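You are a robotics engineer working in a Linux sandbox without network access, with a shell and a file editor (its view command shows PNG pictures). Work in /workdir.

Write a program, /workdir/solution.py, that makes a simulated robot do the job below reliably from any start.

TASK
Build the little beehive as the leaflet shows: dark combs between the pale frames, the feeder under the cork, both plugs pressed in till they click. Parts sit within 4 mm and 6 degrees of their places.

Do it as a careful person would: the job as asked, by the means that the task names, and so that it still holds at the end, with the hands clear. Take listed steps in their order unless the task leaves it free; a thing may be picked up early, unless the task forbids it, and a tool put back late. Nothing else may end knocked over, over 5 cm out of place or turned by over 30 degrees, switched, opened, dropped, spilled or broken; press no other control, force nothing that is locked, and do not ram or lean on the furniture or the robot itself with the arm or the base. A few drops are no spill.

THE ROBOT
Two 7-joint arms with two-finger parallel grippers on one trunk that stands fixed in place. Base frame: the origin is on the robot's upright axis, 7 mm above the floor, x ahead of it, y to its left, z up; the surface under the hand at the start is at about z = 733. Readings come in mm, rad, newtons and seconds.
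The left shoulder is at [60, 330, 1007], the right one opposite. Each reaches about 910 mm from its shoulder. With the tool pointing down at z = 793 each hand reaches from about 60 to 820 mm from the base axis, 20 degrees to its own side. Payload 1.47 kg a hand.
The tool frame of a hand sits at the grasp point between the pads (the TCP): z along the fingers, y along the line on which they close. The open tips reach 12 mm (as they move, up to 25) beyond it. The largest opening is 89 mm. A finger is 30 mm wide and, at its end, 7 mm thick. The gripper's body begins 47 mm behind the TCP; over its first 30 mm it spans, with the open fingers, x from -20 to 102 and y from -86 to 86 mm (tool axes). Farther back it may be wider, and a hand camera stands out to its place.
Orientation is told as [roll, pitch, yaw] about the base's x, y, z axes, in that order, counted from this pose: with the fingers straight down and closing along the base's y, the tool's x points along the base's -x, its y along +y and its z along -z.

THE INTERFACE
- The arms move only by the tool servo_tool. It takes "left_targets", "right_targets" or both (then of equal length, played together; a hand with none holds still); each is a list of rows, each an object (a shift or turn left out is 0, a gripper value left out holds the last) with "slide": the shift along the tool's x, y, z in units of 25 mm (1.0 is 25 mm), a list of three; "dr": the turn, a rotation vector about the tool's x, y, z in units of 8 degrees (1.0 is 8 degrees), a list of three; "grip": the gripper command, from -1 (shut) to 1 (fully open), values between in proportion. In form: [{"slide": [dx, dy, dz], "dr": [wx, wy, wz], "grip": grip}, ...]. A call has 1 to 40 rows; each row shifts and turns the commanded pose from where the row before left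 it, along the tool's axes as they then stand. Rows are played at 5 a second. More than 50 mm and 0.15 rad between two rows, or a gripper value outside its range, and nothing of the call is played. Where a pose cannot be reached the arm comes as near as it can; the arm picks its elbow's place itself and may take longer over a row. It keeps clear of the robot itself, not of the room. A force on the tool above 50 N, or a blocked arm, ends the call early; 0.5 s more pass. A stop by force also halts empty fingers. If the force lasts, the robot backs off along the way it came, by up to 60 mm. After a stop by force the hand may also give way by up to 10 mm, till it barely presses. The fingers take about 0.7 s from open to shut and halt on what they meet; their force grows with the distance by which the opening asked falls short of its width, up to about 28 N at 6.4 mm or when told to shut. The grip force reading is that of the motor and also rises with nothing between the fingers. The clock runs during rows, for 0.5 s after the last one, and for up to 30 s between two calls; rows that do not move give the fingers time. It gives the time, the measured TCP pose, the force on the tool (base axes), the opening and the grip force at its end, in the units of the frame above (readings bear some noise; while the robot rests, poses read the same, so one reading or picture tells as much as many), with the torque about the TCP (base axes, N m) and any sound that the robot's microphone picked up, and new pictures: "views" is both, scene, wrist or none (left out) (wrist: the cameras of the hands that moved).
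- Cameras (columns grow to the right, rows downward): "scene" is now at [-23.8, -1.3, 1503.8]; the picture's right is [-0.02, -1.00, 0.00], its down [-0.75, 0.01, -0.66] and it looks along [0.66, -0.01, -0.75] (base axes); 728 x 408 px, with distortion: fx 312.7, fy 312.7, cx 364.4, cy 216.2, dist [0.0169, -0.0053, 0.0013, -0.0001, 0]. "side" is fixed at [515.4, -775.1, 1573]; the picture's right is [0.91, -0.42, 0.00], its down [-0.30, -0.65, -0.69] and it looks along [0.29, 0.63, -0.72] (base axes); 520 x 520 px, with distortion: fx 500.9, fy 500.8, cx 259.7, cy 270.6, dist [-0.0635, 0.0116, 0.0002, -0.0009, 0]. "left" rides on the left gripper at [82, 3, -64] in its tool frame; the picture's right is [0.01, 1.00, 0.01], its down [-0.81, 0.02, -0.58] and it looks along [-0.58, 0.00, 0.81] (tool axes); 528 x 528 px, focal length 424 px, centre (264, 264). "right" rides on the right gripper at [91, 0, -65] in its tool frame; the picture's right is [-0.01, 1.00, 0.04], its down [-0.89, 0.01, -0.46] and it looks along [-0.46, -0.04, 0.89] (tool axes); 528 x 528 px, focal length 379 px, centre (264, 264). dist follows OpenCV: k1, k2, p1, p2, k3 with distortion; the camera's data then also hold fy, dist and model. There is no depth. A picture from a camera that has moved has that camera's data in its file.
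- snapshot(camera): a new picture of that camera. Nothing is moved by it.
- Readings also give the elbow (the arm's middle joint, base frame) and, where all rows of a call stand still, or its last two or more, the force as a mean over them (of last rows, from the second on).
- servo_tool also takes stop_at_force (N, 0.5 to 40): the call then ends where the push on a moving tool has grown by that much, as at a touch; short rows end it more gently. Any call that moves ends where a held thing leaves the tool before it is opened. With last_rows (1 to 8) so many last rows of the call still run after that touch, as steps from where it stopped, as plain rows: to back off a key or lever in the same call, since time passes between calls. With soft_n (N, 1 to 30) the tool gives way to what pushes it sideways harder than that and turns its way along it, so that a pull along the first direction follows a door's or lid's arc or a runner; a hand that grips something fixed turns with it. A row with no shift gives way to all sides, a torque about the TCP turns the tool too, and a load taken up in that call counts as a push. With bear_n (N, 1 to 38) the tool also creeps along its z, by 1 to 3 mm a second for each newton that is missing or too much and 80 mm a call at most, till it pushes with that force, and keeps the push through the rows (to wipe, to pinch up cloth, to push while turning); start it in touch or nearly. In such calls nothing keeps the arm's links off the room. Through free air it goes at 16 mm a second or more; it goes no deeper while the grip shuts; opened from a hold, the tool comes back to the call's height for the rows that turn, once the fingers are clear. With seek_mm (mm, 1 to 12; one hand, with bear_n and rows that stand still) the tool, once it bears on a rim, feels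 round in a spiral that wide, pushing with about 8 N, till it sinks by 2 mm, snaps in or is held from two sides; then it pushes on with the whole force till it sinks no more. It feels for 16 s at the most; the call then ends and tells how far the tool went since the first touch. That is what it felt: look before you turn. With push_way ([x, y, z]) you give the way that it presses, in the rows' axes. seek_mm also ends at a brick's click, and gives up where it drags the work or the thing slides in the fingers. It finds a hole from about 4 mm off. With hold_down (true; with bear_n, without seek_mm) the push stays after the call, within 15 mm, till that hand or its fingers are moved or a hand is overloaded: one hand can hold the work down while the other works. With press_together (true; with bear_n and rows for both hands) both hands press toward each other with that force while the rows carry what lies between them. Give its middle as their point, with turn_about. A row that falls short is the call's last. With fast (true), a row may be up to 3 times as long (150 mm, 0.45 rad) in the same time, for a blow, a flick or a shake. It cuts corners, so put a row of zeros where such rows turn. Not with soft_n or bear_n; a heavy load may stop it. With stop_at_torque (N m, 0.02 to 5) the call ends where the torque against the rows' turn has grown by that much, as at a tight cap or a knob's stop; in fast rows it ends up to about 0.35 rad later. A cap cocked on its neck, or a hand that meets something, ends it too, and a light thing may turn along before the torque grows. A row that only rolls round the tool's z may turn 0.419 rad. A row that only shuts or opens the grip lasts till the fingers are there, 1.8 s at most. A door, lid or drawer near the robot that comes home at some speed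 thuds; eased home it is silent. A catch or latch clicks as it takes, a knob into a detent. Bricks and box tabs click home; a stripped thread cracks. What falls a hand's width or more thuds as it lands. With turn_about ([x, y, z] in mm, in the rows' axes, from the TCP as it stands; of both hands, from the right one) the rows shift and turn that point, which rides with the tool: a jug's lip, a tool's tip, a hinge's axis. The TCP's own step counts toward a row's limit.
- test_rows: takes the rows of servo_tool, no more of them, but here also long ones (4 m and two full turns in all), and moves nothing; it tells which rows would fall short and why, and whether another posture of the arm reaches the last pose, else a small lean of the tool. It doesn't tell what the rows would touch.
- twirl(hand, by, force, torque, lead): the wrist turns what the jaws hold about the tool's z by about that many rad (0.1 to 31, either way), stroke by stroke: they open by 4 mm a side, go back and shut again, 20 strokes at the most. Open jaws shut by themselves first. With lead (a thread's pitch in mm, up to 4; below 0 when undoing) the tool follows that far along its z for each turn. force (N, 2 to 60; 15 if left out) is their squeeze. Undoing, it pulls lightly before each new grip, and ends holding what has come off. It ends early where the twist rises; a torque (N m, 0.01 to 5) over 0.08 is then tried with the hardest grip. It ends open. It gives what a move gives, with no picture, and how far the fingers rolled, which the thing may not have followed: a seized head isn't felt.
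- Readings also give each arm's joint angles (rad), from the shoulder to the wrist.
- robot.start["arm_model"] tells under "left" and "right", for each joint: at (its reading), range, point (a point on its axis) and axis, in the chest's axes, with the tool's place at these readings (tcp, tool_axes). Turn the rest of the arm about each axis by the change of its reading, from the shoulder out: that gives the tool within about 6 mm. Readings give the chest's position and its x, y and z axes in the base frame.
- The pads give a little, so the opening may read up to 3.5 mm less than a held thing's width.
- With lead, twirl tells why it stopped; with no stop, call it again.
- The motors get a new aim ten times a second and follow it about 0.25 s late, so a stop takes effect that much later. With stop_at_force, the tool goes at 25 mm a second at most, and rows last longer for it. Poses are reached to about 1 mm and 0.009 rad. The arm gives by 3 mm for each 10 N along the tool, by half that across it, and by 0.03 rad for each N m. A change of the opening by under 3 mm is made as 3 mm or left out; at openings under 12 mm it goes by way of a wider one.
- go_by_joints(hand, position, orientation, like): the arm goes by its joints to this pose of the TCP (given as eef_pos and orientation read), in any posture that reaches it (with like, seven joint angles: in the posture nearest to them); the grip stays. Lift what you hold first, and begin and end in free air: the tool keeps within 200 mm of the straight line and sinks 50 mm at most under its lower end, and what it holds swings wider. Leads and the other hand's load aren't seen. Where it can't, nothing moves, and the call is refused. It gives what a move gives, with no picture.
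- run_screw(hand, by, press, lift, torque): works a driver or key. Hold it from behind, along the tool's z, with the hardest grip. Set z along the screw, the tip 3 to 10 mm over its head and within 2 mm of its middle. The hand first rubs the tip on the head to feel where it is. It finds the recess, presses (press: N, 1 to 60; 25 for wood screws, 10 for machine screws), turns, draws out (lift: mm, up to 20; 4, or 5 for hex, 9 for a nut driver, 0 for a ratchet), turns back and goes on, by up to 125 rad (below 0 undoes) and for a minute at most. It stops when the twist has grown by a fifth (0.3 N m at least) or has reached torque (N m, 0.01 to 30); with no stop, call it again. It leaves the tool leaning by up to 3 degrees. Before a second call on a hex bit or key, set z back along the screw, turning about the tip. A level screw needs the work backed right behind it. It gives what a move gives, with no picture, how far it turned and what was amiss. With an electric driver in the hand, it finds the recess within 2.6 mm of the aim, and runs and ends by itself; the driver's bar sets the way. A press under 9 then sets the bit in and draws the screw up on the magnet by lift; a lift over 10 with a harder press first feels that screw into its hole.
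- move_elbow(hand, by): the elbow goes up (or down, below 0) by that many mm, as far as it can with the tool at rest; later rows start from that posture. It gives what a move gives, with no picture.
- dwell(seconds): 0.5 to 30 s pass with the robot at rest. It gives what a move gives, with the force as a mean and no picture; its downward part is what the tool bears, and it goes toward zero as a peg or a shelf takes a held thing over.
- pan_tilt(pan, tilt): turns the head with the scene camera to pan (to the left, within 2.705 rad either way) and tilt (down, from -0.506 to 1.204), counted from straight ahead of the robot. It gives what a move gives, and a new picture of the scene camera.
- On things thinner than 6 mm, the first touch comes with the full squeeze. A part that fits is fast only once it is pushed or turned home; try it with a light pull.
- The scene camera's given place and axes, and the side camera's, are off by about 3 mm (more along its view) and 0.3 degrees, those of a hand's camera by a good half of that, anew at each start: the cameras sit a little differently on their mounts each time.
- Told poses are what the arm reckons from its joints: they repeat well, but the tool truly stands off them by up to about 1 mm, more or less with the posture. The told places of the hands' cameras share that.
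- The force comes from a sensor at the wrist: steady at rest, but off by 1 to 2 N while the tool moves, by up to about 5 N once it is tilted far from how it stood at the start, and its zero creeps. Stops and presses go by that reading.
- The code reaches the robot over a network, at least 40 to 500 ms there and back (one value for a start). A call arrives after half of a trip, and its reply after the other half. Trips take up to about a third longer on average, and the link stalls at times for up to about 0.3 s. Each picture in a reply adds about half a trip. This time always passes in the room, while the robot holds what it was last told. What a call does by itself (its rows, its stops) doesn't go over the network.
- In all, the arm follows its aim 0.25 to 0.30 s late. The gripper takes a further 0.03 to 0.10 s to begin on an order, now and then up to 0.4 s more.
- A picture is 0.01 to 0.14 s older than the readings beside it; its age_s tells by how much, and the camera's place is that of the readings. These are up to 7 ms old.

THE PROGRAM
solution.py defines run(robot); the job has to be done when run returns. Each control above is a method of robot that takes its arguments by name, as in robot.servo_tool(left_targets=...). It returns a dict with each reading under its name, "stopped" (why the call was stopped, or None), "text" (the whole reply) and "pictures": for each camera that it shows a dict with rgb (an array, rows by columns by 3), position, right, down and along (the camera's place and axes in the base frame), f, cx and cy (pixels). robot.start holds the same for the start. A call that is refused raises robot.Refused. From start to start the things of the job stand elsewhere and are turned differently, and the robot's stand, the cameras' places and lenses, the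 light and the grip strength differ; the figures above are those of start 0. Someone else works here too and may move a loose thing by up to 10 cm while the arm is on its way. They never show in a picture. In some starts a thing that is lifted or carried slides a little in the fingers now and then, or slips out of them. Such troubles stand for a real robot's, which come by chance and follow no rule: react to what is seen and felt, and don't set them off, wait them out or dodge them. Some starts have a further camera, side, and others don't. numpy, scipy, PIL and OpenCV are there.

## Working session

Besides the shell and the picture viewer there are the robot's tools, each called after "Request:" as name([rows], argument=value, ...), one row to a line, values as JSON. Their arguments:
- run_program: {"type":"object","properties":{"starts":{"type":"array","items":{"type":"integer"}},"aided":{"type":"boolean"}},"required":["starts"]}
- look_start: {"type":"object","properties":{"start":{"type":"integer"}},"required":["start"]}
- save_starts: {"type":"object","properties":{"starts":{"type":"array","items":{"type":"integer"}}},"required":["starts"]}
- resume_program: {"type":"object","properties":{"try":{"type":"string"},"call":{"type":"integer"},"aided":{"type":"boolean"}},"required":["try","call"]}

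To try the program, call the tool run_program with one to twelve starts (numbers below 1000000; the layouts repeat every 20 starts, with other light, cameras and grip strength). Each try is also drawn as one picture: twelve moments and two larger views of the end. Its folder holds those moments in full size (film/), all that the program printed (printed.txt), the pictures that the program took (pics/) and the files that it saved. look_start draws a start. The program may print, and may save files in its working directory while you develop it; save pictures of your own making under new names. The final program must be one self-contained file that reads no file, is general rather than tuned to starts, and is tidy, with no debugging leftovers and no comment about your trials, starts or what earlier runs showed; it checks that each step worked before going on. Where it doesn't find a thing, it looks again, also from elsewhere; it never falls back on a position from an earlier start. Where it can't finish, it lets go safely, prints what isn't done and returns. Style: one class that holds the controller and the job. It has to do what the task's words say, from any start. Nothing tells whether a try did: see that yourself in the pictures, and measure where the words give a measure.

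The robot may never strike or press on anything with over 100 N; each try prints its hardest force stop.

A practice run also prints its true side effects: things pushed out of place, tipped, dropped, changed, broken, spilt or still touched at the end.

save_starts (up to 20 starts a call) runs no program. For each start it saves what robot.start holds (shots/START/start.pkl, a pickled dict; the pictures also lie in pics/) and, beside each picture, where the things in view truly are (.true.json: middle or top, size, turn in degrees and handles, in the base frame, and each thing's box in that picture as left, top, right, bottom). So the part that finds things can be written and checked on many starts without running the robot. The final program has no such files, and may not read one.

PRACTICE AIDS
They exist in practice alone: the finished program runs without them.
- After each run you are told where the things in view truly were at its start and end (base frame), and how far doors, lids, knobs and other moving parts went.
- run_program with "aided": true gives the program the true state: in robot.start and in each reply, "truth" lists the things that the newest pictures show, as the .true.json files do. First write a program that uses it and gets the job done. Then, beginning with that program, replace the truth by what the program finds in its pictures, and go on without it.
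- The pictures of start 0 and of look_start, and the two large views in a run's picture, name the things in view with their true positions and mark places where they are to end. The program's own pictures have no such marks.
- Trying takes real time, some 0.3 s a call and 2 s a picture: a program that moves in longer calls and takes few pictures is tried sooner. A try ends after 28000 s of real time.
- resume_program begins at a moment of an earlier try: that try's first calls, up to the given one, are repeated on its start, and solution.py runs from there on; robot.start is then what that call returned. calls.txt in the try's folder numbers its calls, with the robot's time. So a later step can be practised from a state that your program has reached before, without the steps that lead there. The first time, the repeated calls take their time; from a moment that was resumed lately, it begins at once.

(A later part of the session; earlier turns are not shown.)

View /workdir/runs/038_start143/film.png

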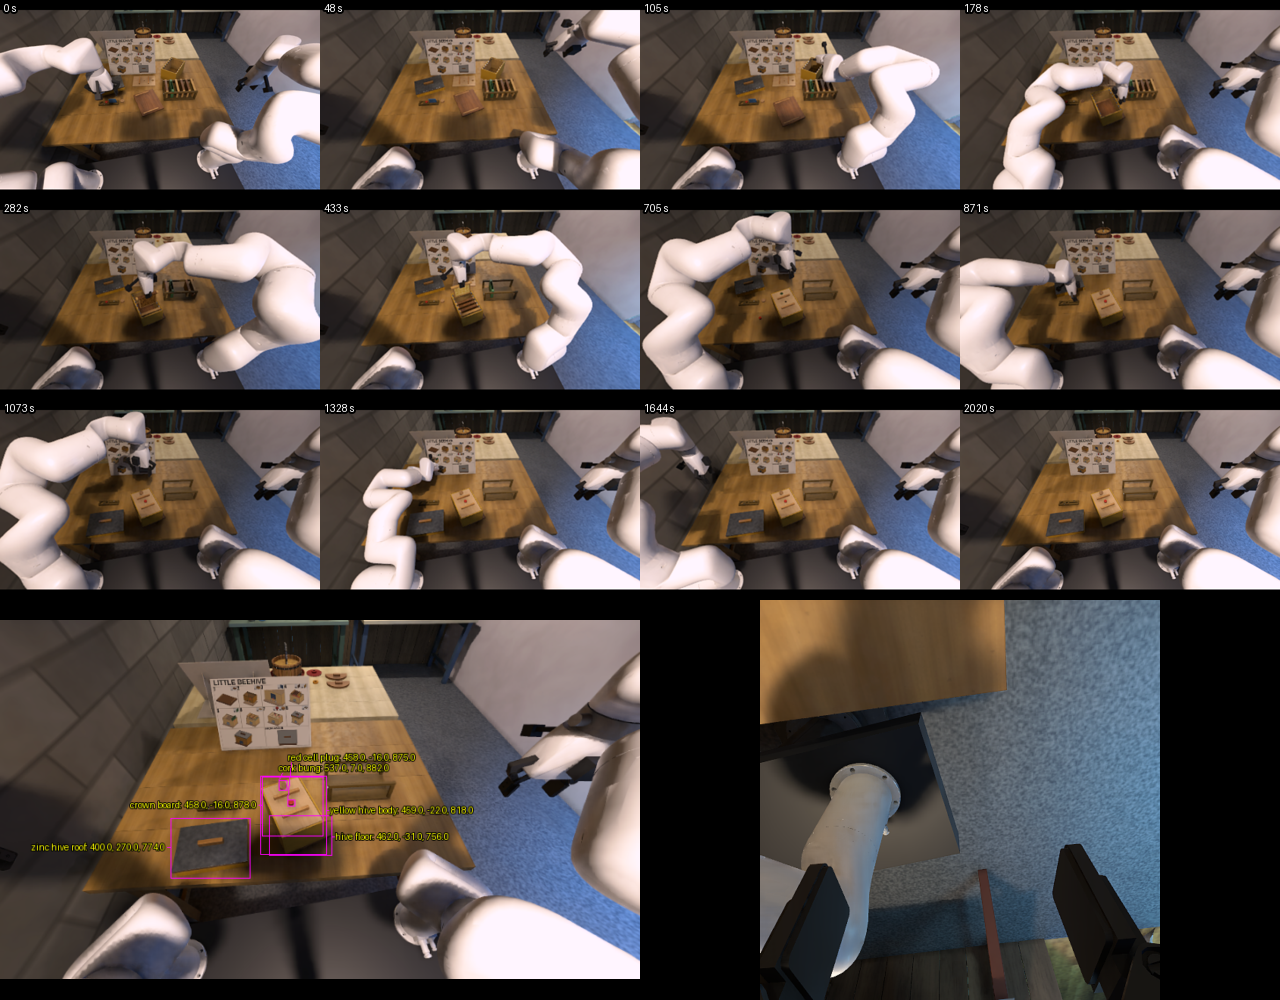

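Request:
run_program(starts=[160,161,162,163,164,165,166,167,168,169,170,171])

```text
start 160: the program ran to its end; ended at 1310 s after 748 calls; force stops 0; side effects: none; picture: runs/039_start160/film.png
truly, at the start (base frame, mm): hive floor middle [671.0, -22.0, 747.0], turned -78.0 degrees; yellow hive body middle [938.0, -317.0, 789.0], turned -149.0 degrees; pale wax frame middle [732.0, -404.0, 794.0], turned -81.0 degrees; dark comb frame middle [699.0, -194.0, 794.0], turned -81.0 degrees; dark comb frame middle [726.0, -362.0, 794.0], turned -81.0 degrees; dark comb frame middle [719.0, -320.0, 794.0], turned -81.0 degrees; pale wax frame middle [713.0, -278.0, 794.0], turned -81.0 degrees; green feeder middle [706.0, -236.0, 794.0], turned -81.0 degrees; crown board middle [854.0, 23.0, 742.0], turned -86.0 degrees; blue entrance slide middle [564.0, 221.0, 760.0], turned -81.0 degrees; zinc hive roof middle [747.0, 306.0, 765.0], turned -135.0 degrees; cork bung middle [501.0, 236.0, 742.0], turned 133.0 degrees; red cell plug middle [713.0, 137.0, 745.0], turned -71.0 degrees
truly, at the end (base frame, mm): hive floor middle [469.0, 1.0, 747.0], turned -76.0 degrees; yellow hive body middle [478.0, 4.0, 809.0], turned -76.0 degrees; pale wax frame middle [495.0, -42.0, 812.0], turned -76.0 degrees; dark comb frame middle [479.0, 21.0, 812.0], turned -76.0 degrees; dark comb frame middle [471.0, 52.0, 812.0], turned -76.0 degrees; dark comb frame middle [487.0, -10.0, 812.0], turned -76.0 degrees; pale wax frame middle [463.0, 84.0, 812.0], turned -76.0 degrees; green feeder middle [503.0, -72.0, 812.0], turned -76.0 degrees; crown board middle [483.0, 4.0, 868.0], turned -76.0 degrees; blue entrance slide middle [409.0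, -14.0, 780.0], turned 104.0 degrees; zinc hive roof middle [481.0, 6.0, 881.0], turned 104.0 degrees; cork bung middle [502.0, -74.0, 867.0], turned 87.0 degrees; red cell plug middle [483.0, 4.0, 865.0], turned -83.0 degrees
Setback: the plug slipped out of the fingers
The hive is built.

start 161: the program ran to its end; ended at 786 s after 468 calls; force stops 0; side effects: none; picture: runs/039_start161/film.png
truly, at the start (base frame, mm): hive floor middle [523.0, -25.0, 753.0], turned -176.0 degrees; yellow hive body middle [850.0, -353.0, 797.0], turned -145.0 degrees; pale wax frame middle [608.0, -388.0, 803.0], turned -91.0 degrees; dark comb frame middle [611.0, -162.0, 803.0], turned -91.0 degrees; dark comb frame middle [609.0, -343.0, 803.0], turned -91.0 degrees; dark comb frame middle [610.0, -298.0, 803.0], turned -91.0 degrees; pale wax frame middle [610.0, -253.0, 803.0], turned -91.0 degrees; green feeder middle [611.0, -208.0, 803.0], turned -91.0 degrees; crown board middle [776.0, 0.0, 748.0], turned -1.0 degrees; blue entrance slide middle [547.0, 260.0, 766.0], turned -91.0 degrees; zinc hive roof middle [734.0, 198.0, 771.0], turned 180.0 degrees; cork bung middle [456.0, 196.0, 747.0], turned -130.0 degrees; red cell plug middle [578.0, 236.0, 750.0], turned -40.0 degrees
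truly, at the end (base frame, mm): hive floor middle [452.0, 2.0, 753.0], turned -176.0 degrees; yellow hive body middle [453.0, -7.0, 818.0], turned -176.0 degrees; pale wax frame middle [539.0, -4.0, 821.0], turned 4.0 degrees; dark comb frame middle [437.0, -13.0, 821.0], turned 4.0 degrees; dark comb frame middle [471.0, -10.0, 821.0], turned 4.0 degrees; dark comb frame middle [505.0, -8.0, 821.0], turned 4.0 degrees; pale wax frame middle [402.0, -16.0, 821.0], turned 4.0 degrees; green feeder middle [368.0, -18.0, 821.0], turned -175.0 degrees; crown board middle [455.0, -12.0, 881.0], turned -176.0 degrees; blue entrance slide middle [446.0, 70.0, 788.0], turned 4.0 degrees; zinc hive roof middle [455.0, -12.0, 895.0], turned -176.0 degrees; cork bung middle [369.0, -19.0, 881.0], turned -125.0 degrees; red cell plug middle [455.0, -12.0, 878.0], turned -75.0 degrees
The hive is built.

start 162: the program ran to its end; ended at 1008 s after 488 calls; force stops 0; side effects: none; picture: runs/039_start162/film.png
truly, at the start (base frame, mm): hive floor middle [551.0, 78.0, 755.0], turned -29.0 degrees; yellow hive body middle [871.0, -278.0, 797.0], turned 169.0 degrees; pale wax frame middle [660.0, -328.0, 803.0], turned -89.0 degrees; dark comb frame middle [656.0, -112.0, 803.0], turned -89.0 degrees; dark comb frame middle [659.0, -285.0, 803.0], turned -89.0 degrees; dark comb frame middle [658.0, -242.0, 803.0], turned -89.0 degrees; pale wax frame middle [658.0, -199.0, 803.0], turned -89.0 degrees; green feeder middle [657.0, -155.0, 803.0], turned -89.0 degrees; crown board middle [777.0, 58.0, 750.0], turned -107.0 degrees; blue entrance slide middle [579.0, 321.0, 768.0], turned -88.0 degrees; zinc hive roof middle [728.0, 374.0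, 773.0], turned -79.0 degrees; cork bung middle [895.0, 265.0, 750.0], turned -81.0 degrees; red cell plug middle [539.0, 245.0, 753.0], turned 167.0 degrees
truly, at the end (base frame, mm): hive floor middle [450.0, 0.0, 755.0], turned -28.0 degrees; yellow hive body middle [454.0, 8.0, 818.0], turned -28.0 degrees; pale wax frame middle [385.0, 51.0, 820.0], turned -28.0 degrees; dark comb frame middle [413.0, 35.0, 820.0], turned -28.0 degrees; dark comb frame middle [442.0, 20.0, 820.0], turned -28.0 degrees; dark comb frame middle [471.0, 4.0, 820.0], turned -28.0 degrees; pale wax frame middle [499.0, -11.0, 820.0], turned -28.0 degrees; green feeder middle [528.0, -27.0, 820.0], turned -28.0 degrees; crown board middle [457.0, 12.0, 878.0], turned -28.0 degrees; blue entrance slide middle [419.0, -57.0, 789.0], turned 152.0 degrees; zinc hive roof middle [457.0, 11.0, 891.0], turned 152.0 degrees; cork bung middle [529.0, -26.0, 877.0], turned -79.0 degrees; red cell plug middle [457.0, 12.0, 874.0], turned 139.0 degrees
The hive is built.

start 163: the program ran to its end; ended at 868 s after 508 calls; force stops 0; side effects: none; picture: runs/039_start163/film.png
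truly, at the start (base frame, mm): hive floor middle [546.0, -38.0, 756.0], turned 15.0 degrees; yellow hive body middle [863.0, -317.0, 798.0], turned 141.0 degrees; pale wax frame middle [589.0, -409.0, 804.0], turned -96.0 degrees; dark comb frame middle [612.0, -197.0, 804.0], turned -96.0 degrees; dark comb frame middle [593.0, -367.0, 804.0], turned -96.0 degrees; dark comb frame middle [598.0, -324.0, 804.0], turned -96.0 degrees; pale wax frame middle [603.0, -282.0, 804.0], turned -96.0 degrees; green feeder middle [607.0, -239.0, 804.0], turned -96.0 degrees; crown board middle [806.0, -31.0, 751.0], turned -97.0 degrees; blue entrance slide middle [588.0, 238.0, 769.0], turned -96.0 degrees; zinc hive roof middle [779.0, 280.0, 774.0], turned -77.0 degrees; cork bung middle [591.0, 166.0, 751.0], turned 7.0 degrees; red cell plug middle [594.0, 291.0, 756.0], turned -101.0 degrees
truly, at the end (base frame, mm): hive floor middle [465.0, -32.0, 756.0], turned 15.0 degrees; yellow hive body middle [462.0, -23.0, 818.0], turned 15.0 degrees; pale wax frame middle [507.0, -6.0, 821.0], turned 15.0 degrees; dark comb frame middle [414.0, -32.0, 821.0], turned 15.0 degrees; dark comb frame middle [477.0, -15.0, 821.0], turned 15.0 degrees; dark comb frame middle [444.0, -23.0, 821.0], turned 15.0 degrees; pale wax frame middle [382.0, -39.0, 821.0], turned 15.0 degrees; green feeder middle [538.0, 3.0, 821.0], turned -165.0 degrees; crown board middle [461.0, -18.0, 878.0], turned 15.0 degrees; blue entrance slide middle [481.0, -93.0, 790.0], turned -165.0 degrees; zinc hive roof middle [460.0, -20.0, 891.0], turned -165.0 degrees; cork bung middle [540.0, 3.0, 877.0], turned -5.0 degrees; red cell plug middle [461.0, -18.0, 875.0], turned -146.0 degrees
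Setback: the cork is no longer where it was
The hive is built.

start 164: the program ran to its end; ended at 1103 s after 713 calls; force stops 0; side effects: none; picture: runs/039_start164/film.png
truly, at the start (base frame, mm): hive floor middle [549.0, 87.0, 748.0], turned -96.0 degrees; yellow hive body middle [908.0, -197.0, 791.0], turned 151.0 degrees; pale wax frame middle [636.0, -351.0, 797.0], turned -87.0 degrees; dark comb frame middle [624.0, -129.0, 797.0], turned -87.0 degrees; dark comb frame middle [634.0, -306.0, 797.0], turned -87.0 degrees; dark comb frame middle [631.0, -262.0, 797.0], turned -87.0 degrees; pale wax frame middle [629.0, -217.0, 797.0], turned -87.0 degrees; green feeder middle [626.0, -173.0, 797.0], turned -87.0 degrees; crown board middle [798.0, 108.0, 743.0], turned -86.0 degrees; blue entrance slide middle [530.0, 291.0, 761.0], turned -87.0 degrees; zinc hive roof middle [723.0, 428.0, 766.0], turned 83.0 degrees; cork bung middle [566.0, 466.0, 742.0], turned 12.0 degrees; red cell plug middle [458.0, 288.0, 745.0], turned 175.0 degrees
truly, at the end (base frame, mm): hive floor middle [425.0, 46.0, 748.0], turned -96.0 degrees; yellow hive body middle [434.0, 46.0, 812.0], turned -96.0 degrees; pale wax frame middle [433.0, -6.0, 815.0], turned -96.0 degrees; dark comb frame middle [438.0, 28.0, 815.0], turned -96.0 degrees; dark comb frame middle [440.0, 62.0, 815.0], turned -96.0 degrees; dark comb frame middle [445.0, 95.0, 815.0], turned -96.0 degrees; pale wax frame middle [447.0, 130.0, 815.0], turned -96.0 degrees; green feeder middle [430.0, -38.0, 815.0], turned -96.0 degrees; crown board middle [438.0, 45.0, 874.0], turned -96.0 degrees; blue entrance slide middle [359.0, 54.0, 782.0], turned 84.0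 degrees; zinc hive roof middle [439.0, 44.0, 888.0], turned 84.0 degrees; cork bung middle [429.0, -39.0, 874.0], turned -55.0 degrees; red cell plug middle [438.0, 45.0, 871.0], turned 109.0 degrees
Setback: the floor is no longer where it was
Setback: the pale 1 did not go into its seat
Setback: the dark 3 slipped out of the fingers
The hive is built.

start 165: the program ran to its end; ended at 1020 s after 640 calls; force stops 0; side effects: none; picture: runs/039_start165/film.png
truly, at the start (base frame, mm): hive floor middle [593.0, -29.0, 744.0], turned -164.0 degrees; yellow hive body middle [916.0, -241.0, 786.0], turned 15.0 degrees; pale wax frame middle [700.0, -357.0, 791.0], turned -83.0 degrees; dark comb frame middle [675.0, -146.0, 791.0], turned -83.0 degrees; dark comb frame middle [695.0, -315.0, 791.0], turned -83.0 degrees; dark comb frame middle [690.0, -273.0, 791.0], turned -83.0 degrees; pale wax frame middle [685.0, -231.0, 791.0], turned -83.0 degrees; green feeder middle [680.0, -188.0, 791.0], turned -83.0 degrees; crown board middle [859.0, -26.0, 740.0], turned -87.0 degrees; blue entrance slide middle [556.0, 274.0, 757.0], turned -83.0 degrees; zinc hive roof middle [752.0, 338.0, 762.0], turned 131.0 degrees; cork bung middle [420.0, 219.0, 739.0], turned -19.0 degrees; red cell plug middle [494.0, 192.0, 742.0], turned -160.0 degrees
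truly, at the end (base frame, mm): hive floor middle [466.0, 14.0, 744.0], turned -164.0 degrees; yellow hive body middle [469.0, 6.0, 806.0], turned -164.0 degrees; pale wax frame middle [547.0, 25.0, 809.0], turned 16.0 degrees; dark comb frame middle [454.0, -2.0, 809.0], turned 16.0 degrees; dark comb frame middle [485.0, 7.0, 809.0], turned 16.0 degrees; dark comb frame middle [517.0, 15.0, 809.0], turned 16.0 degrees; pale wax frame middle [424.0, -12.0, 809.0], turned 16.0 degrees; green feeder middle [393.0, -22.0, 809.0], turned 16.0 degrees; crown board middle [469.0, 0.0, 865.0], turned -164.0 degrees; blue entrance slide middle [449.0, 76.0, 777.0], turned 16.0 degrees; zinc hive roof middle [468.0, 0.0, 878.0], turned 16.0 degrees; cork bung middle [392.0, -22.0, 865.0], turned -62.0 degrees; red cell plug middle [469.0, 0.0, 862.0], turned -115.0 degrees
Setback: the dark 2 slipped out of the fingers
Setback: the crown is no longer where it was
Setback: the plug slipped out of the fingers
The hive is built.

start 166: the program ran to its end; ended at 3940 s after 1975 calls; force stops 0; side effects: none; picture: runs/039_start166/film.png
truly, at the start (base frame, mm): hive floor middle [493.0, 142.0, 752.0], turned 77.0 degrees; yellow hive body middle [924.0, -177.0, 796.0], turned -68.0 degrees; pale wax frame middle [617.0, -301.0, 802.0], turned -90.0 degrees; dark comb frame middle [615.0, -74.0, 802.0], turned -90.0 degrees; dark comb frame middle [617.0, -255.0, 802.0], turned -90.0 degrees; dark comb frame middle [616.0, -210.0, 802.0], turned -90.0 degrees; pale wax frame middle [616.0, -165.0, 802.0], turned -90.0 degrees; green feeder middle [616.0, -119.0, 802.0], turned -90.0 degrees; crown board middle [727.0, 107.0, 747.0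], turned -120.0 degrees; blue entrance slide middle [542.0, 347.0, 765.0], turned -90.0 degrees; zinc hive roof middle [718.0, 509.0, 770.0], turned 79.0 degrees; cork bung middle [488.0, 505.0, 746.0], turned -121.0 degrees; red cell plug middle [574.0, 398.0, 749.0], turned -3.0 degrees
truly, at the end (base frame, mm): hive floor middle [421.0, 60.0, 752.0], turned 77.0 degrees; yellow hive body middle [411.0, 62.0, 818.0], turned 77.0 degrees; pale wax frame middle [419.0, 114.0, 821.0], turned -103.0 degrees; dark comb frame middle [394.0, 13.0, 821.0], turned -103.0 degrees; dark comb frame middle [410.0, 81.0, 821.0], turned -103.0 degrees; dark comb frame middle [402.0, 46.0, 821.0], turned -103.0 degrees; pale wax frame middle [385.0, -20.0, 821.0], turned -103.0 degrees; green feeder middle [425.0, 147.0, 821.0], turned 77.0 degrees; crown board middle [406.0, 62.0, 881.0], turned 77.0 degrees; blue entrance slide middle [485.0, 43.0, 787.0], turned -103.0 degrees; zinc hive roof middle [406.0, 64.0, 895.0], turned 77.0 degrees; red cell plug middle [406.0, 62.0, 877.0], turned -45.0 degrees
Setback: the body is no longer where it was
Setback: the body was not found
Setback: the hand met something on its way
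Setback: the body was not found
Setback: the body is no longer where it was
Setback: the body was not found
Setback: the body was not found
Setback: the body is no longer where it was
Setback: the body was not found
Setback: the body was not found
Setback: the body was not found
Setback: the body is no longer where it was
Setback: the body is no longer where it was
Setback: the feeder slipped out of the fingers
The hive is built.

start 167: the program ran to its end; ended at 927 s after 504 calls; force stops 0; side effects: none; picture: runs/039_start167/film.png
truly, at the start (base frame, mm): hive floor middle [475.0, 62.0, 754.0], turned 153.0 degrees; yellow hive body middle [919.0, -298.0, 797.0], turned -65.0 degrees; pale wax frame middle [692.0, -348.0, 803.0], turned -84.0 degrees; dark comb frame middle [669.0, -130.0, 803.0], turned -84.0 degrees; dark comb frame middle [687.0, -304.0, 803.0], turned -84.0 degrees; dark comb frame middle [683.0, -261.0, 803.0], turned -84.0 degrees; pale wax frame middle [678.0, -217.0, 803.0], turned -84.0 degrees; green feeder middle [674.0, -174.0, 803.0], turned -84.0 degrees; crown board middle [749.0, 129.0, 749.0], turned 58.0 degrees; blue entrance slide middle [556.0, 282.0, 767.0], turned -84.0 degrees; zinc hive roof middle [699.0, 436.0, 772.0], turned 11.0 degrees; cork bung middle [427.0, 246.0, 749.0], turned -90.0 degrees; red cell plug middle [623.0, 291.0, 752.0], turned -125.0 degrees
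truly, at the end (base frame, mm): hive floor middle [467.0, 4.0, 754.0], turned 153.0 degrees; yellow hive body middle [464.0, -4.0, 818.0], turned 153.0 degrees; pale wax frame middle [536.0, -47.0, 821.0], turned -27.0 degrees; dark comb frame middle [448.0, -1.0, 821.0], turned -27.0 degrees; dark comb frame middle [507.0, -32.0, 821.0], turned -27.0 degrees; dark comb frame middle [478.0, -17.0, 821.0], turned -27.0 degrees; pale wax frame middle [418.0, 14.0, 821.0], turned -27.0 degrees; green feeder middle [388.0, 28.0, 821.0], turned -27.0 degrees; crown board middle [463.0, -9.0, 879.0], turned 153.0 degrees; blue entrance slide middle [497.0, 62.0, 788.0], turned -27.0 degrees; zinc hive roof middle [462.0, -9.0, 892.0], turned -27.0 degrees; cork bung middle [388.0, 28.0, 878.0], turned -117.0 degrees; red cell plug middle [463.0, -9.0, 875.0], turned -151.0 degrees
The hive is built.

start 168: the program ran to its end; ended at 942 s after 556 calls; force stops 0; side effects: none; picture: runs/039_start168/film.png
truly, at the start (base frame, mm): hive floor middle [629.0, -81.0, 754.0], turned -28.0 degrees; yellow hive body middle [897.0, -364.0, 797.0], turned 90.0 degrees; pale wax frame middle [727.0, -456.0, 803.0], turned -88.0 degrees; dark comb frame middle [721.0, -237.0, 803.0], turned -88.0 degrees; dark comb frame middle [726.0, -412.0, 803.0], turned -88.0 degrees; dark comb frame middle [725.0, -369.0, 803.0], turned -88.0 degrees; pale wax frame middle [724.0, -325.0, 803.0], turned -88.0 degrees; green feeder middle [722.0, -281.0, 803.0], turned -88.0 degrees; crown board middle [880.0, -113.0, 750.0], turned -80.0 degrees; blue entrance slide middle [640.0, 187.0, 768.0], turned -88.0 degrees; zinc hive roof middle [820.0, 271.0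, 773.0], turned 67.0 degrees; cork bung middle [566.0, 168.0, 749.0], turned -18.0 degrees; red cell plug middle [656.0, 95.0, 752.0], turned 16.0 degrees
truly, at the end (base frame, mm): hive floor middle [509.0, -14.0, 754.0], turned -28.0 degrees; yellow hive body middle [513.0, -5.0, 818.0], turned -28.0 degrees; pale wax frame middle [441.0, 39.0, 821.0], turned -28.0 degrees; dark comb frame middle [471.0, 23.0, 821.0], turned -28.0 degrees; dark comb frame middle [500.0, 8.0, 821.0], turned -28.0 degrees; dark comb frame middle [529.0, -9.0, 821.0], turned -28.0 degrees; pale wax frame middle [560.0, -24.0, 821.0], turned -28.0 degrees; green feeder middle [588.0, -39.0, 821.0], turned -28.0 degrees; crown board middle [515.0, 0.0, 879.0], turned -28.0 degrees; blue entrance slide middle [479.0, -71.0, 789.0], turned 152.0 degrees; zinc hive roof middle [515.0, 0.0, 893.0], turned -28.0 degrees; cork bung middle [589.0, -39.0, 879.0], turned -45.0 degrees; red cell plug middle [515.0, 0.0, 876.0], turned -11.0 degrees
Setback: the crown does not sit in its seat
The hive is built.

start 169: the program ran to its end; ended at 1007 s after 507 calls; force stops 0; side effects: none; picture: runs/039_start169/film.png
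truly, at the start (base frame, mm): hive floor middle [596.0, 50.0, 755.0], turned -177.0 degrees; yellow hive body middle [883.0, -218.0, 798.0], turned -101.0 degrees; pale wax frame middle [698.0, -328.0, 804.0], turned -85.0 degrees; dark comb frame middle [679.0, -106.0, 804.0], turned -85.0 degrees; dark comb frame middle [694.0, -284.0, 804.0], turned -85.0 degrees; dark comb frame middle [690.0, -239.0, 804.0], turned -85.0 degrees; pale wax frame middle [687.0, -195.0, 804.0], turned -85.0 degrees; green feeder middle [683.0, -151.0, 804.0], turned -85.0 degrees; crown board middle [819.0, 74.0, 750.0], turned -85.0 degrees; blue entrance slide middle [574.0, 305.0, 768.0], turned -85.0 degrees; zinc hive roof middle [753.0, 401.0, 773.0], turned -6.0 degrees; cork bung middle [540.0, 198.0, 749.0], turned 82.0 degrees; red cell plug middle [569.0, 364.0, 754.0], turned -85.0 degrees
truly, at the end (base frame, mm): hive floor middle [534.0, 49.0, 755.0], turned -176.0 degrees; yellow hive body middle [535.0, 38.0, 820.0], turned -176.0 degrees; pale wax frame middle [620.0, 38.0, 823.0], turned 4.0 degrees; dark comb frame middle [552.0, 34.0, 823.0], turned 4.0 degrees; dark comb frame middle [518.0, 33.0, 823.0], turned 4.0 degrees; dark comb frame middle [586.0, 36.0, 823.0], turned 4.0 degrees; pale wax frame middle [485.0, 30.0, 823.0], turned 4.0 degrees; green feeder middle [451.0, 28.0, 823.0], turned 4.0 degrees; crown board middle [534.0, 32.0, 882.0], turned -176.0 degrees; blue entrance slide middle [531.0, 114.0, 790.0], turned 4.0 degrees; zinc hive roof middle [535.0, 34.0, 895.0], turned 4.0 degrees; cork bung middle [450.0, 27.0, 881.0], turned 56.0 degrees; red cell plug middle [534.0, 32.0, 878.0], turned -112.0 degrees
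Setback: the floor is no longer where it was
The hive is built.

start 170: the program ran to its end; ended at 1052 s after 534 calls; force stops 0; side effects: none; picture: runs/039_start170/film.png
truly, at the start (base frame, mm): hive floor middle [529.0, 32.0, 760.0], turned -112.0 degrees; yellow hive body middle [832.0, -346.0, 803.0], turned -23.0 degrees; pale wax frame middle [587.0, -418.0, 808.0], turned -96.0 degrees; dark comb frame middle [610.0, -200.0, 808.0], turned -96.0 degrees; dark comb frame middle [592.0, -375.0, 808.0], turned -96.0 degrees; dark comb frame middle [597.0, -331.0, 808.0], turned -96.0 degrees; pale wax frame middle [601.0, -288.0, 808.0], turned -96.0 degrees; green feeder middle [606.0, -244.0, 808.0], turned -96.0 degrees; crown board middle [723.0, 5.0, 755.0], turned -105.0 degrees; blue entrance slide middle [585.0, 231.0, 773.0], turned -96.0 degrees; zinc hive roof middle [769.0, 355.0, 778.0], turned 55.0 degrees; cork bung middle [365.0, 116.0, 754.0], turned 34.0 degrees; red cell plug middle [591.0, 284.0, 759.0], turned -96.0 degrees
truly, at the end (base frame, mm): hive floor middle [469.0, -24.0, 760.0], turned -109.0 degrees; yellow hive body middle [477.0, -28.0, 824.0], turned -109.0 degrees; pale wax frame middle [466.0, -77.0, 826.0], turned -109.0 degrees; dark comb frame middle [498.0, 18.0, 826.0], turned -109.0 degrees; dark comb frame middle [476.0, -45.0, 826.0], turned -109.0 degrees; dark comb frame middle [487.0, -14.0, 826.0], turned -109.0 degrees; pale wax frame middle [509.0, 49.0, 826.0], turned -109.0 degrees; green feeder middle [454.0, -108.0, 826.0], turned -109.0 degrees; crown board middle [481.0, -28.0, 885.0], turned -109.0 degrees; blue entrance slide middle [407.0, -3.0, 794.0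], turned 71.0 degrees; zinc hive roof middle [482.0, -29.0, 898.0], turned 71.0 degrees; cork bung middle [454.0, -107.0, 884.0], turned -45.0 degrees; red cell plug middle [481.0, -28.0, 881.0], turned -145.0 degrees
Setback: the floor is no longer where it was
The hive is built.

start 171: the program ran to its end; ended at 832 s after 510 calls; force stops 0; side effects: none; picture: runs/039_start171/film.png
truly, at the start (base frame, mm): hive floor middle [588.0, -40.0, 756.0], turned 53.0 degrees; yellow hive body middle [800.0, -522.0, 799.0], turned 135.0 degrees; pale wax frame middle [578.0, -470.0, 805.0], turned -101.0 degrees; dark comb frame middle [621.0, -252.0, 805.0], turned -101.0 degrees; dark comb frame middle [587.0, -426.0, 805.0], turned -101.0 degrees; dark comb frame middle [595.0, -383.0, 805.0], turned -101.0 degrees; pale wax frame middle [604.0, -339.0, 805.0], turned -101.0 degrees; green feeder middle [613.0, -296.0, 805.0], turned -101.0 degrees; crown board middle [826.0, -149.0, 751.0], turned -97.0 degrees; blue entrance slide middle [636.0, 181.0, 769.0], turned -101.0 degrees; zinc hive roof middle [869.0, 218.0, 774.0], turned -104.0 degrees; cork bung middle [576.0, 181.0, 751.0], turned 169.0 degrees; red cell plug middle [689.0, 165.0, 754.0], turned 26.0 degrees
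truly, at the end (base frame, mm): hive floor middle [480.0, -16.0, 756.0], turned 52.0 degrees; yellow hive body middle [473.0, -9.0, 821.0], turned 52.0 degrees; pale wax frame middle [501.0, 34.0, 823.0], turned -128.0 degrees; dark comb frame middle [437.0, -46.0, 823.0], turned -128.0 degrees; dark comb frame middle [479.0, 7.0, 823.0], turned -128.0 degrees; dark comb frame middle [458.0, -19.0, 823.0], turned -128.0 degrees; pale wax frame middle [418.0, -73.0, 823.0], turned -128.0 degrees; green feeder middle [521.0, 60.0, 823.0], turned -128.0 degrees; crown board middle [469.0, -7.0, 882.0], turned 52.0 degrees; blue entrance slide middle [533.0, -56.0, 791.0], turned -128.0 degrees; zinc hive roof middle [470.0, -7.0, 896.0], turned -128.0 degrees; cork bung middle [521.0, 59.0, 882.0], turned 161.0 degrees; red cell plug middle [469.0, -7.0, 879.0], turned -11.0 degrees
Setback: the plug slipped out of the fingers
The hive is built.
```

```bash
cd /workdir && cat src/55_seeing.py
```

```text
    # ------------------------------------------------------------ seeing

    def picture(self, hand):
        view = make_view(self.robot.snapshot(camera=hand)["pictures"][hand])
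        view.hand, view.tool, view.pose = hand, self.tool(hand), view.stated @ self.mount_errors[hand]
        view.fingers = view.tool, finger_boxes(self.gap(hand)) + [[-1.5], [1.5]]
        self.mounts[hand] = inverse(view.tool) @ view.pose
        return view

    def sized(self, pose):
        """A pose with nominal lengths, brought to the kit's scale."""
        return shift(*(self.scale - 1) * pose[:3, 3]) @ pose

    def add_part(self, name, pose=None):
        kind = name.split()[0]
        self.parts[name] = SimpleNamespace(name=name, kind=kind, form=resized(SHAPES[kind], self.scale),
                                           pose=pose, lost=False, facing=0.0)
        return self.parts[name]

    def others(self, *parts):
        return [other for other in self.parts.values()
                if other.pose is not None and not other.lost and not any(other is part for part in parts)]

    def solids(self, *skip):
        return [(other.pose, other.form.boxes) for other in self.others(*skip)]

    def match(self, part, views, guess, spread, pivot=None):
        """Fits a part's pose near a guess. The spread is in mm and degrees, along the pivot's axes."""
        if pivot is None:
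            pivot = shift(*apply(guess, bounds(part.form.boxes).mean(axis=0)))
        ways = np.diag(np.multiply(spread, [1, 1, 1, DEG, DEG, DEG]))[np.flatnonzero(spread)]
        solids = self.solids(part)
        before, after = np.array([inverse(view.pose) @ pivot for view in views]), inverse(pivot) @ guess
        result = fit([(view, part.form, solids + [view.fingers]) for view in views],
                     lambda values: before @ twist(values @ ways) @ after, len(ways))
        result.pose = pivot @ twist(result.values @ ways) @ after
        result.merit = (result.quality - 0.3) * result.pieces
        return result

    def has_room(self, part, pose, skip=()):
        return all(separation(pose, part.form.boxes, other.pose, other.form.boxes)[0] > -4.5
                   for other in self.others(*self.company(part), *skip) if other.kind != "holder")

    def edge_maps(self, views):
        return functools.cache(lambda height: fft.fft2(np.complex64(edge_map(views, self.table + height))))

    def candidates(self, part, views, maps, rest, count):
        """The poses, with their scores, at which a part resting in a certain way may lie."""
        if part.form.symmetry:
            yaws = np.arange(0, 360 / part.form.symmetry, 3) * DEG
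        else:
            yaws = np.arange(0, 360, 360 if abs(rest[2, 2]) > 0.9 else 20) * DEG
        places = likely_places(maps, edges_from_above(part.form, rest), yaws)
        if self.table_edge is not None:
            feet = np.insert(places[:, :2], 2, self.table, axis=1)
            shown = np.mean([shows(view, feet) for view in views], axis=0)
            merits = places[:, 3] * shown * (self.inland(feet) > 0)
            places = places[np.argsort(-merits)[:np.count_nonzero(merits)]]
        if part.kind in TINTS and len(places):
            x, y, z = apply(rest, 0.75 * bounds(part.form.boxes)[1] * Z)
            middles = places[:, :2] @ [1, 1j] + complex(x, y) * np.exp(1j * places[:, 2])
            middles = np.c_[middles.real, middles.imag, np.full(len(places), self.table + z)]
            places = places[TINTS[part.kind](*colours_at(views, middles).T[1:])]
        found = []
        while len(places) and len(found) < count:
            x, y, yaw, score = places[0]
            places = places[(norm(places[:, :2] - [x, y]) > 14) | (np.abs(wrap(places[:, 2] - yaw)) > 0.2)]
            pose = flat(x, y, self.table, yaw) @ rest
            if self.has_room(part, pose):
                found.append((pose, score))
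        return found

    def find(self, part, views, maps):
        """The best match of an upright part anywhere on the table."""
        return max((self.match(part, views, pose, (3, 3, 1, 0, 0, 2 * bool(part.form.symmetry)))
                    for pose, _ in self.candidates(part, views, maps, np.eye(4), 4)),
                   key=lambda result: result.quality, default=None)

    def calibrate_on_fingers(self, views):
        """Corrects where each camera sits on its hand by where it sees the fingers."""
        for hand in HANDS:
            own = [view for view in views if view.hand == hand]
            result = fit([(view, finger_marks(), []) for view in own],
                         lambda values: [inverse(view.stated @ shift(*3 * values)) @ view.tool for view in own], 3)
            self.mount_errors[hand] = shift(*3 * result.values * is_sure(result))
            for view in own:
                view.pose = view.stated @ self.mount_errors[hand]

    def calibrate(self, views):
        """Fits the cameras' mounts, the table's height and the kit's scale together with the parts' places."""
        parts = self.others()

        def state(values):
            errors = {hand: self.mount_errors[hand] @ twist(six * [3, 3, 4, 0.004, 0.004, 0.004])
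                      for hand, six in zip(HANDS, values[2:14].reshape(2, 6))}
            table = self.table + 5 * values[0]
            poses = [flat(*part.pose[:2, 3] + 3 * change[:2], table, yaw_of(part.pose) + change[2] * DEG)
                     for part, change in zip(parts, values[14:].reshape(-1, 3))]
            return table, self.scale + 0.01 * values[1], errors, poses

        def place(values):
            _, scale, errors, poses = state(values)
            cameras = np.array([inverse(view.stated @ errors[view.hand]) for view in views])
            return np.vstack([cameras @ np.array([view.tool for view in views])]
                             + [cameras @ pose @ np.diag([scale, scale, scale, 1]) for pose in poses])

        sights = [(view, finger_marks(), []) for view in views]
        sights += [(view, SHAPES[part.kind], self.solids(part) + [view.fingers]) for part in parts for view in views]
        result = fit(sights, place, 14 + 3 * len(parts), (9, 6, 4, 3, 3))
        self.table, self.scale, self.mount_errors, poses = state(result.values)
        for part, pose in zip(parts, poses):
            self.add_part(part.name, pose)
        for view in views:
            view.pose = view.stated @ self.mount_errors[view.hand]

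    def find_table(self, views):
        """A first measure of the table's height and the kit's scale, from the roof."""
        found = []
        for self.table, self.scale in itertools.product(range(716, 770, 12), (0.92, 0.965, 1.01)):
            roof = self.add_part("roof")
            for pose, score in self.candidates(roof, views, self.edge_maps(views), np.eye(4), 1):
                found.append((score, self.scale, pose))
        _, scale, pose = max(found, key=lambda item: item[0])
        cameras = np.array([inverse(view.pose) @ pose for view in views])
        spread = np.array([3, 3, 5, 1.5 * DEG])
        values = fit([(view, SHAPES["roof"], [view.fingers]) for view in views], lambda values: cameras
                     @ flat(*values[:4] * spread) @ np.diag([scale + 0.02 * values[4]] * 3 + [1]), 5).values
        self.table, self.scale = pose[2, 3] + values[2] * spread[2], scale + 0.02 * values[4]

    def map_table(self, views):
        """Finds the table's outline by its colour, the wall along its left edge, and the white leaflet."""
        points = np.insert(GRID[::2, ::2], 2, self.table, axis=2)
        colours = colours_at(views, points.reshape(-1, 3)).reshape(points.shape)
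        near = np.min([distance(points, part.pose, bounds(part.form.boxes)[None]) for part in self.others()], axis=0)
        usual = np.nanmedian(colours[(near > 20) & (near < 100)], axis=0)
        colours[near < 8] = usual
        alike = np.uint8(norm((colours - usual)[..., 1:]) < 0.4 * norm(usual[1:]))
        patches, _ = cv2.findContours(cv2.morphologyEx(alike, cv2.MORPH_OPEN, np.ones((5, 5))),
                                      cv2.RETR_EXTERNAL, cv2.CHAIN_APPROX_NONE)
        corners = cv2.convexHull(max(patches, key=cv2.contourArea))[:, 0]
        self.table_edge = np.float32(points[corners[:, 1], corners[:, 0], :2])
        rack = self.parts["rack"].pose
        leftward = rack @ turn(z=np.pi * (rack[1, 0] < 0))
        self.add_part("wall", leftward @ shift(np.max((self.table_edge - rack[:2, 3]) @ leftward[:2, 0])))

        whiteness = colours[..., 0] - norm(colours[..., 1:]) - usual[0] + norm(usual[1:])
        whiteness = np.clip(np.nan_to_num(whiteness, nan=1.0), 0.3, 0.8)
        inland = self.inland(points) > 90
        around = np.insert(GRID[:162:2, :162:2] - GRID[80, 80], 2, 0, axis=2)
        found = []
        for yaw in np.arange(-24, 25, 2) * DEG:
            x, y, _ = np.moveaxis(apply(turn(z=-yaw), around), -1, 0)
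            weights = np.where(np.abs(y) < 206, np.sign(x), -1) * (np.abs(x - 20) < 60) * (np.abs(y) < 290)
            scores = np.where(inland, cv2.filter2D(whiteness, -1, weights), -np.inf)
            found.append((scores.max(), flat(*points.reshape(-1, 3)[scores.argmax()], yaw) @ turn(y=-60 * DEG)))
        self.add_part("leaflet", max(found, key=lambda item: item[0])[1]).form = SHAPES["leaflet"]

    def inland(self, points):
        """How far points lie inside the table's outline."""
        normals = (np.roll(self.table_edge, -1, axis=0) - self.table_edge)[:, ::-1] * [1, -1]
        normals *= np.sign(np.sum(normals * (self.table_edge.mean(axis=0) - self.table_edge)))
        depths = points[..., :2] @ normals.T - np.sum(normals * self.table_edge, axis=1)
        return np.min(depths / norm(normals), axis=-1)

    def turn_about(self, part, views):
        """Turns a nearly symmetric part half round if all views so far favour that."""
        results = [self.match(part, views, part.pose @ turn(z=yaw), (1, 1, 0, 0, 0, 0.3)) for yaw in (0, np.pi)]
        lead = part.facing + results[0].merit - results[1].merit
        part.facing = abs(lead)
        self.shift_part(part, results[int(lead < 0)].pose)

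    def find_teeth(self, slide, views):
        """Turns the pose of the nearly square slide so that its teeth lie along its lower edge."""
        middle = shift(z=SLIDE_TOP / 2 * self.scale)
        poses = [slide.pose @ middle @ turn(y=quarter * np.pi / 2) @ inverse(middle) for quarter in range(4)]
        scores = np.array([0.02 * pose[2, 2] for pose in poses])
        for (index, pose), view in itertools.product(enumerate(poses), views):
            face = 3 * np.sign(apply(inverse(pose), view.pose[:3, 3])[1])
            points = apply(pose, self.scale * np.array([(x, face, z) for z in (6, 9, 18, 21) for x in range(-15, 16)]))
            if unhidden(view.pose[:3, 3], points, self.solids(slide)).all():
                light = colours_at([view], points)[:, 0].reshape(2, -1)
                striped, plain = np.abs(light[:, 2:] - light[:, :-2]).mean(axis=1)
                scores[index] += np.nan_to_num(striped - plain)
        slide.pose = self.measure(slide, views, poses[scores.argmax()]).pose

    def find_lie(self, plug, views, guess):
        """The best match among all the ways in which a plug may lie about where it was sighted."""
        def rank(result):
            height = lowest(result.pose, plug.form.boxes) - self.table
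            borne = -2.5 < height and min(height, self.room(result.pose[None], plug.form.boxes, [plug])[0]) < 4.5
            return (result.quality - 0.25) * result.pieces * (1 if borne else 0.5)

        middle = bounds(plug.form.boxes).mean(axis=0)
        axes = [turn(z=yaw * DEG) @ turn(y=tilt * DEG) @ shift(*-middle)
                for tilt, step in ((0, 360), (35, 60), (80, 30), (140, 60), (180, 360)) for yaw in range(0, 360, step)]
        poses = [guess] + [shift(*apply(guess, middle)) @ axis for axis in axes]
        results = sorted((self.match(plug, views, pose, (5, 5, 5, 7.5, 7.5, 7.5)) for pose in poses), key=rank)
        flipped = results[-1].pose @ shift(z=plug.form.profile[-4:-2, 1].sum()) @ turn(y=np.pi)
        poses = [guess, flipped] + [result.pose for result in results[-4:]]
        return max((self.measure(plug, views, pose) for pose in poses), key=rank)

    def sort_frames(self, views):
        """Names what hangs in the rack by the colour of its top bar."""
        seats = [self.parts["rack"].pose @ self.sized(seat) for seat in RACK_SEATS]
        spots = self.scale * np.array([(x, y, FRAME_TOP) for x in (-3, 3) for y in (-52, -49, -25, 25, 49, 52)])
        light, red, _ = np.transpose([np.nanmean(colours_at(views, apply(seat, spots)), axis=0) for seat in seats])
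        paleness = np.where(red == red.min(), np.inf, light - red)
        for index, name in zip(np.argsort(paleness), ("dark 1", "dark 2", "dark 3", "pale 1", "pale 2", "feeder")):
            self.add_part(name, seats[index])

    def take_stock(self, views):
        """Finds everything on the table in the views. Gives the name of a thing that it misses, if any."""
        self.parts, self.table_edge = {}, None
        self.calibrate_on_fingers(views)
        self.find_table(views)
        large, small = ("roof", "crown", "floor", "body", "full_rack"), ("slide", "plug", "cork")
        for names, least in ((large, 0.27), (small, 0.36)):
            maps = self.edge_maps(views)
            for name in names:
                result = self.find(self.add_part(name), views, maps)
                if result is None or result.quality < least:
                    return name
                self.parts[name].pose = result.pose
            if names is large:
                self.calibrate(views)
                self.add_part("rack", self.parts.pop("full_rack").pose)
                self.sort_frames(views)
        slide = self.parts["slide"].pose
        self.add_part("holder", flat(*slide[:2, 3], self.table, yaw_of(slide)))
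        for name in SIDED:
            self.turn_about(self.parts[name], views)
        self.map_table(views)
        return None

    def survey(self):
        """Takes pictures of the whole table, each hand of its own half."""
        views = []
        for hand in HANDS:
            side = 1 if hand == "left" else -1
            for x, y, z, heading, lean in SURVEY:
                tool = shift(x, side * y, z) @ pointing(side * heading * DEG, lean * DEG)
                self.travel(hand, postures(self.arms[hand], tool)[0][0])
                views.append(self.picture(hand))
        return views

    def look(self, points, span, count):
        """Takes pictures of some points from `count` directions, from about `span` away."""
        middle, solids = points.mean(axis=0), self.solids()
        hand = min(HANDS, key=lambda hand: norm(middle - self.arms[hand].shoulder) - 120 * (hand == self.busy))
        options, views = [], []
        for heading, lean, far in itertools.product(range(0, 360, 30), (0, 20, 45, 62), (1, 1.25, 1.6)):
            tool = pointing(heading * DEG, lean * DEG)
            tool[:3, 3] = middle - apply(tool @ self.mounts[hand], [0, -0.06 * span * far, span * far])
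            joints, costs = postures(self.arms[hand], tool)
            if len(joints) and self.clearance(hand, joints[0], WIDEST)[0] > 35:
                camera = tool @ self.mounts[hand]
                cost = costs[0] + 3 * far - 4 * unhidden(camera[:3, 3], points, solids).mean() + self.whim()
                options.append(SimpleNamespace(joints=joints[0], along=camera[:3, 2], cost=cost))
        while options and len(views) < count:
            options.sort(key=lambda option: option.cost + 0.3 * norm(option.joints - self.joints(hand))
                         + sum(8 * max(option.along @ view.pose[:3, 2] - 0.65, 0) for view in views))
            with contextlib.suppress(LookupError):
                self.travel(hand, options.pop(0).joints)
                if self.gap(hand) < WIDEST - 9:
                    self.set_gap(hand, WIDEST)
                views.append(self.picture(hand))
        if not views:
            raise RuntimeError("no camera could be brought to look")
        return views

    def look_at(self, part, count=2):
        """Takes pictures of a part's top, or of its foot if the top is covered."""
        eye = part.pose[:3, 3] + 600 * Z
        points = apply(part.pose, edges_from(part.form, apply(inverse(part.pose), eye))[:, :3])
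        points = points[(points[:, 2] > points[:, 2].max() - 30) | (tilt_of(part.pose) > 0.2)]
        if part.kind == "body" and unhidden(eye, points, self.solids(part)).mean() < 0.1:
            return self.look(apply(part.pose, corners_of(part.form.boxes) * [1.02, 1.02, 0.1]), 450, 3)
        return self.look(points, 150 + 0.5 * norm(np.ptp(points, axis=0)), count)

    def is_loose(self, part):
        return part.name in STEPS and part.name not in self.built

    def company(self, part):
        """What moves as one with a part."""
        return [self.parts[name] for name in self.built] if part.name in self.built else [part]

    def shift_part(self, part, pose):
        change = pose @ inverse(part.pose)
        for other in self.company(part):
            other.pose = change @ other.pose

    def at_rest(self, part, pose, within=3.7):
        """The upright pose on the table, in the rack or at its seat's height that a part's pose comes near; or None."""
        levels = [self.table]
        if part.name in STEPS:
            levels.append(self.seat(part)[2, 3])
        if part.kind in FRAMES:
            levels.append(self.table + RACK_SEATS[0][2, 3] * self.scale)
        corners = corners_of(part.form.boxes)
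        upright = tilt_of(pose) < (0.2 if part.kind in PLUGS else 0.1)
        for level in levels:
            rest = flat(*apply(pose, corners.max(axis=0) * Z)[:2], level, yaw_of(pose))
            if upright and np.abs(apply(pose - rest, corners)[:, 2]).max() < within:
                return rest
        return None

    def measure(self, part, views, guess, spread=3.0):
        """Fits a part near a guess: upright and at rest, unless the views plainly show it otherwise."""
        tilt, yaw = (2, spread / 2) if part.form.symmetry else (6, 6 * (abs(guess[2, 2]) < 0.8))
        free = self.match(part, views, guess, (spread, spread, 4, tilt, tilt, yaw))
        rests = [self.at_rest(part, pose, 9) for pose in (guess, free.pose)]
        level = (spread, spread, 0, 0, 0, yaw)
        best = max((self.match(part, views, rest, level) for rest in rests if rest is not None),
                   key=lambda result: result.quality, default=free)
        loose = part.name not in self.built and (part.kind in PLUGS or self.at_rest(part, free.pose) is None)
        return free if loose and free.quality > best.quality + 0.08 else best

    def examine(self, part, views, guess, spread=3.0):
        """Measures a part in close views. A plug that may have fallen is tried in every lie."""
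        if part.kind in PLUGS and (self.setbacks or self.at_rest(part, guess) is None):
            return self.find_lie(part, views, guess)
        return self.measure(part, views, guess, spread)

    def track(self, part, views, weakest):
        """Corrects a part's pose if the views show it about there."""
        result = self.examine(part, views, part.pose)
        if not is_sure(result, weakest) or result.pieces < 60:
            return False
        if part.name in self.built and self.at_rest(part, result.pose) is None:
            return False
        self.shift_part(part, result.pose)
        return True

    def sightings(self, part, views):
        """The matches of a part in any pose, anywhere in the views, the best first."""
        rests, maps = [shift(z=(part.name in self.built) * (part.pose[2, 3] - self.table))], self.edge_maps(views)
        if part.kind in PLUGS:
            tops = [apply(self.parts[name].pose, top * self.scale * Z)[2] - self.table
                    for name, top in (("floor", FLOOR_TOP), ("crown", CROWN_TOP), ("roof", ROOF_TOP))]
            rests = [shift(z=top) @ rest for top in [0] + tops for rest in rests_of(part)]
        poses = [pose for rest in rests for pose, _ in self.candidates(part, views, maps, rest, 3)]
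        if part.kind not in PLUGS:
            edges = edges_in_space(views, self.table + np.arange(-4, 250, 1.5))
            edges = edges[(edges[:, 2] > self.table + 3) & (self.inland(edges) > -20)]
            for solid in self.solids(*self.company(part)):
                edges = edges[distance(edges[:, :3], *solid) > 3.5]
            poses += poses_on_edges(edges, part.form)[:10]
        results = [self.measure(part, views, pose) for pose in poses]
        return sorted((result for result in results if is_sure(result, 0.28)), key=lambda result: -result.merit)

    def search(self, part, views):
        """Looks for a part in some views, and then closely at what may be it. Tells whether it was there."""
        knocked = [other for other in self.others(part) if part.kind in FRAMES and other.kind in FRAMES
                   and other.name not in self.built and not self.track(other, views, 0.3)]
        before = part.pose, part.lost
        for result in [result for result in self.sightings(part, views) if self.has_room(part, result.pose, knocked)
                       and all(norm(apply(other.pose - result.pose, 70 * Z)) > 20 for other in knocked)][:2]:
            self.shift_part(part, result.pose)
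            part.lost = False
            close = self.look_at(part, 4)
            if part.kind == "slide":
                self.find_teeth(part, close)
            if self.track(part, close, 0.3):
                part.facing = 0.0
                return True
            self.shift_part(part, before[0])
            part.lost = before[1]
        return False

    def locate(self, part):
        """Measures where a part lies, and searches for it if it has gone from where it was."""
        views = [] if part.lost else self.look_at(part, 4 if self.setbacks else 2)
        if views and self.track(part, views, 0.33):
            for other in self.others(part):
                if self.is_loose(other) and apart(other.pose, part.pose)[0] < 70:
                    self.track(other, views, 0.33)
        else:
            last = part.pose[:2, 3].copy()
            places = sorted(itertools.product((400, 750), (-380, 0, 380)), key=lambda place: norm(place - last))
            if not any(self.search(part, self.look(np.array([[*place, self.table + 40]]), 380, 6))
                       for place in [last] + places):
                raise RuntimeError(f"the {part.name} was not found")
        if part.kind in SIDED and part.facing < 25:
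            sides = apply(part.pose, corners_of(part.form.boxes) * [0, 1.1, 0] + 15 * Z)
            self.turn_about(part, self.look(sides, 300, 5))
```

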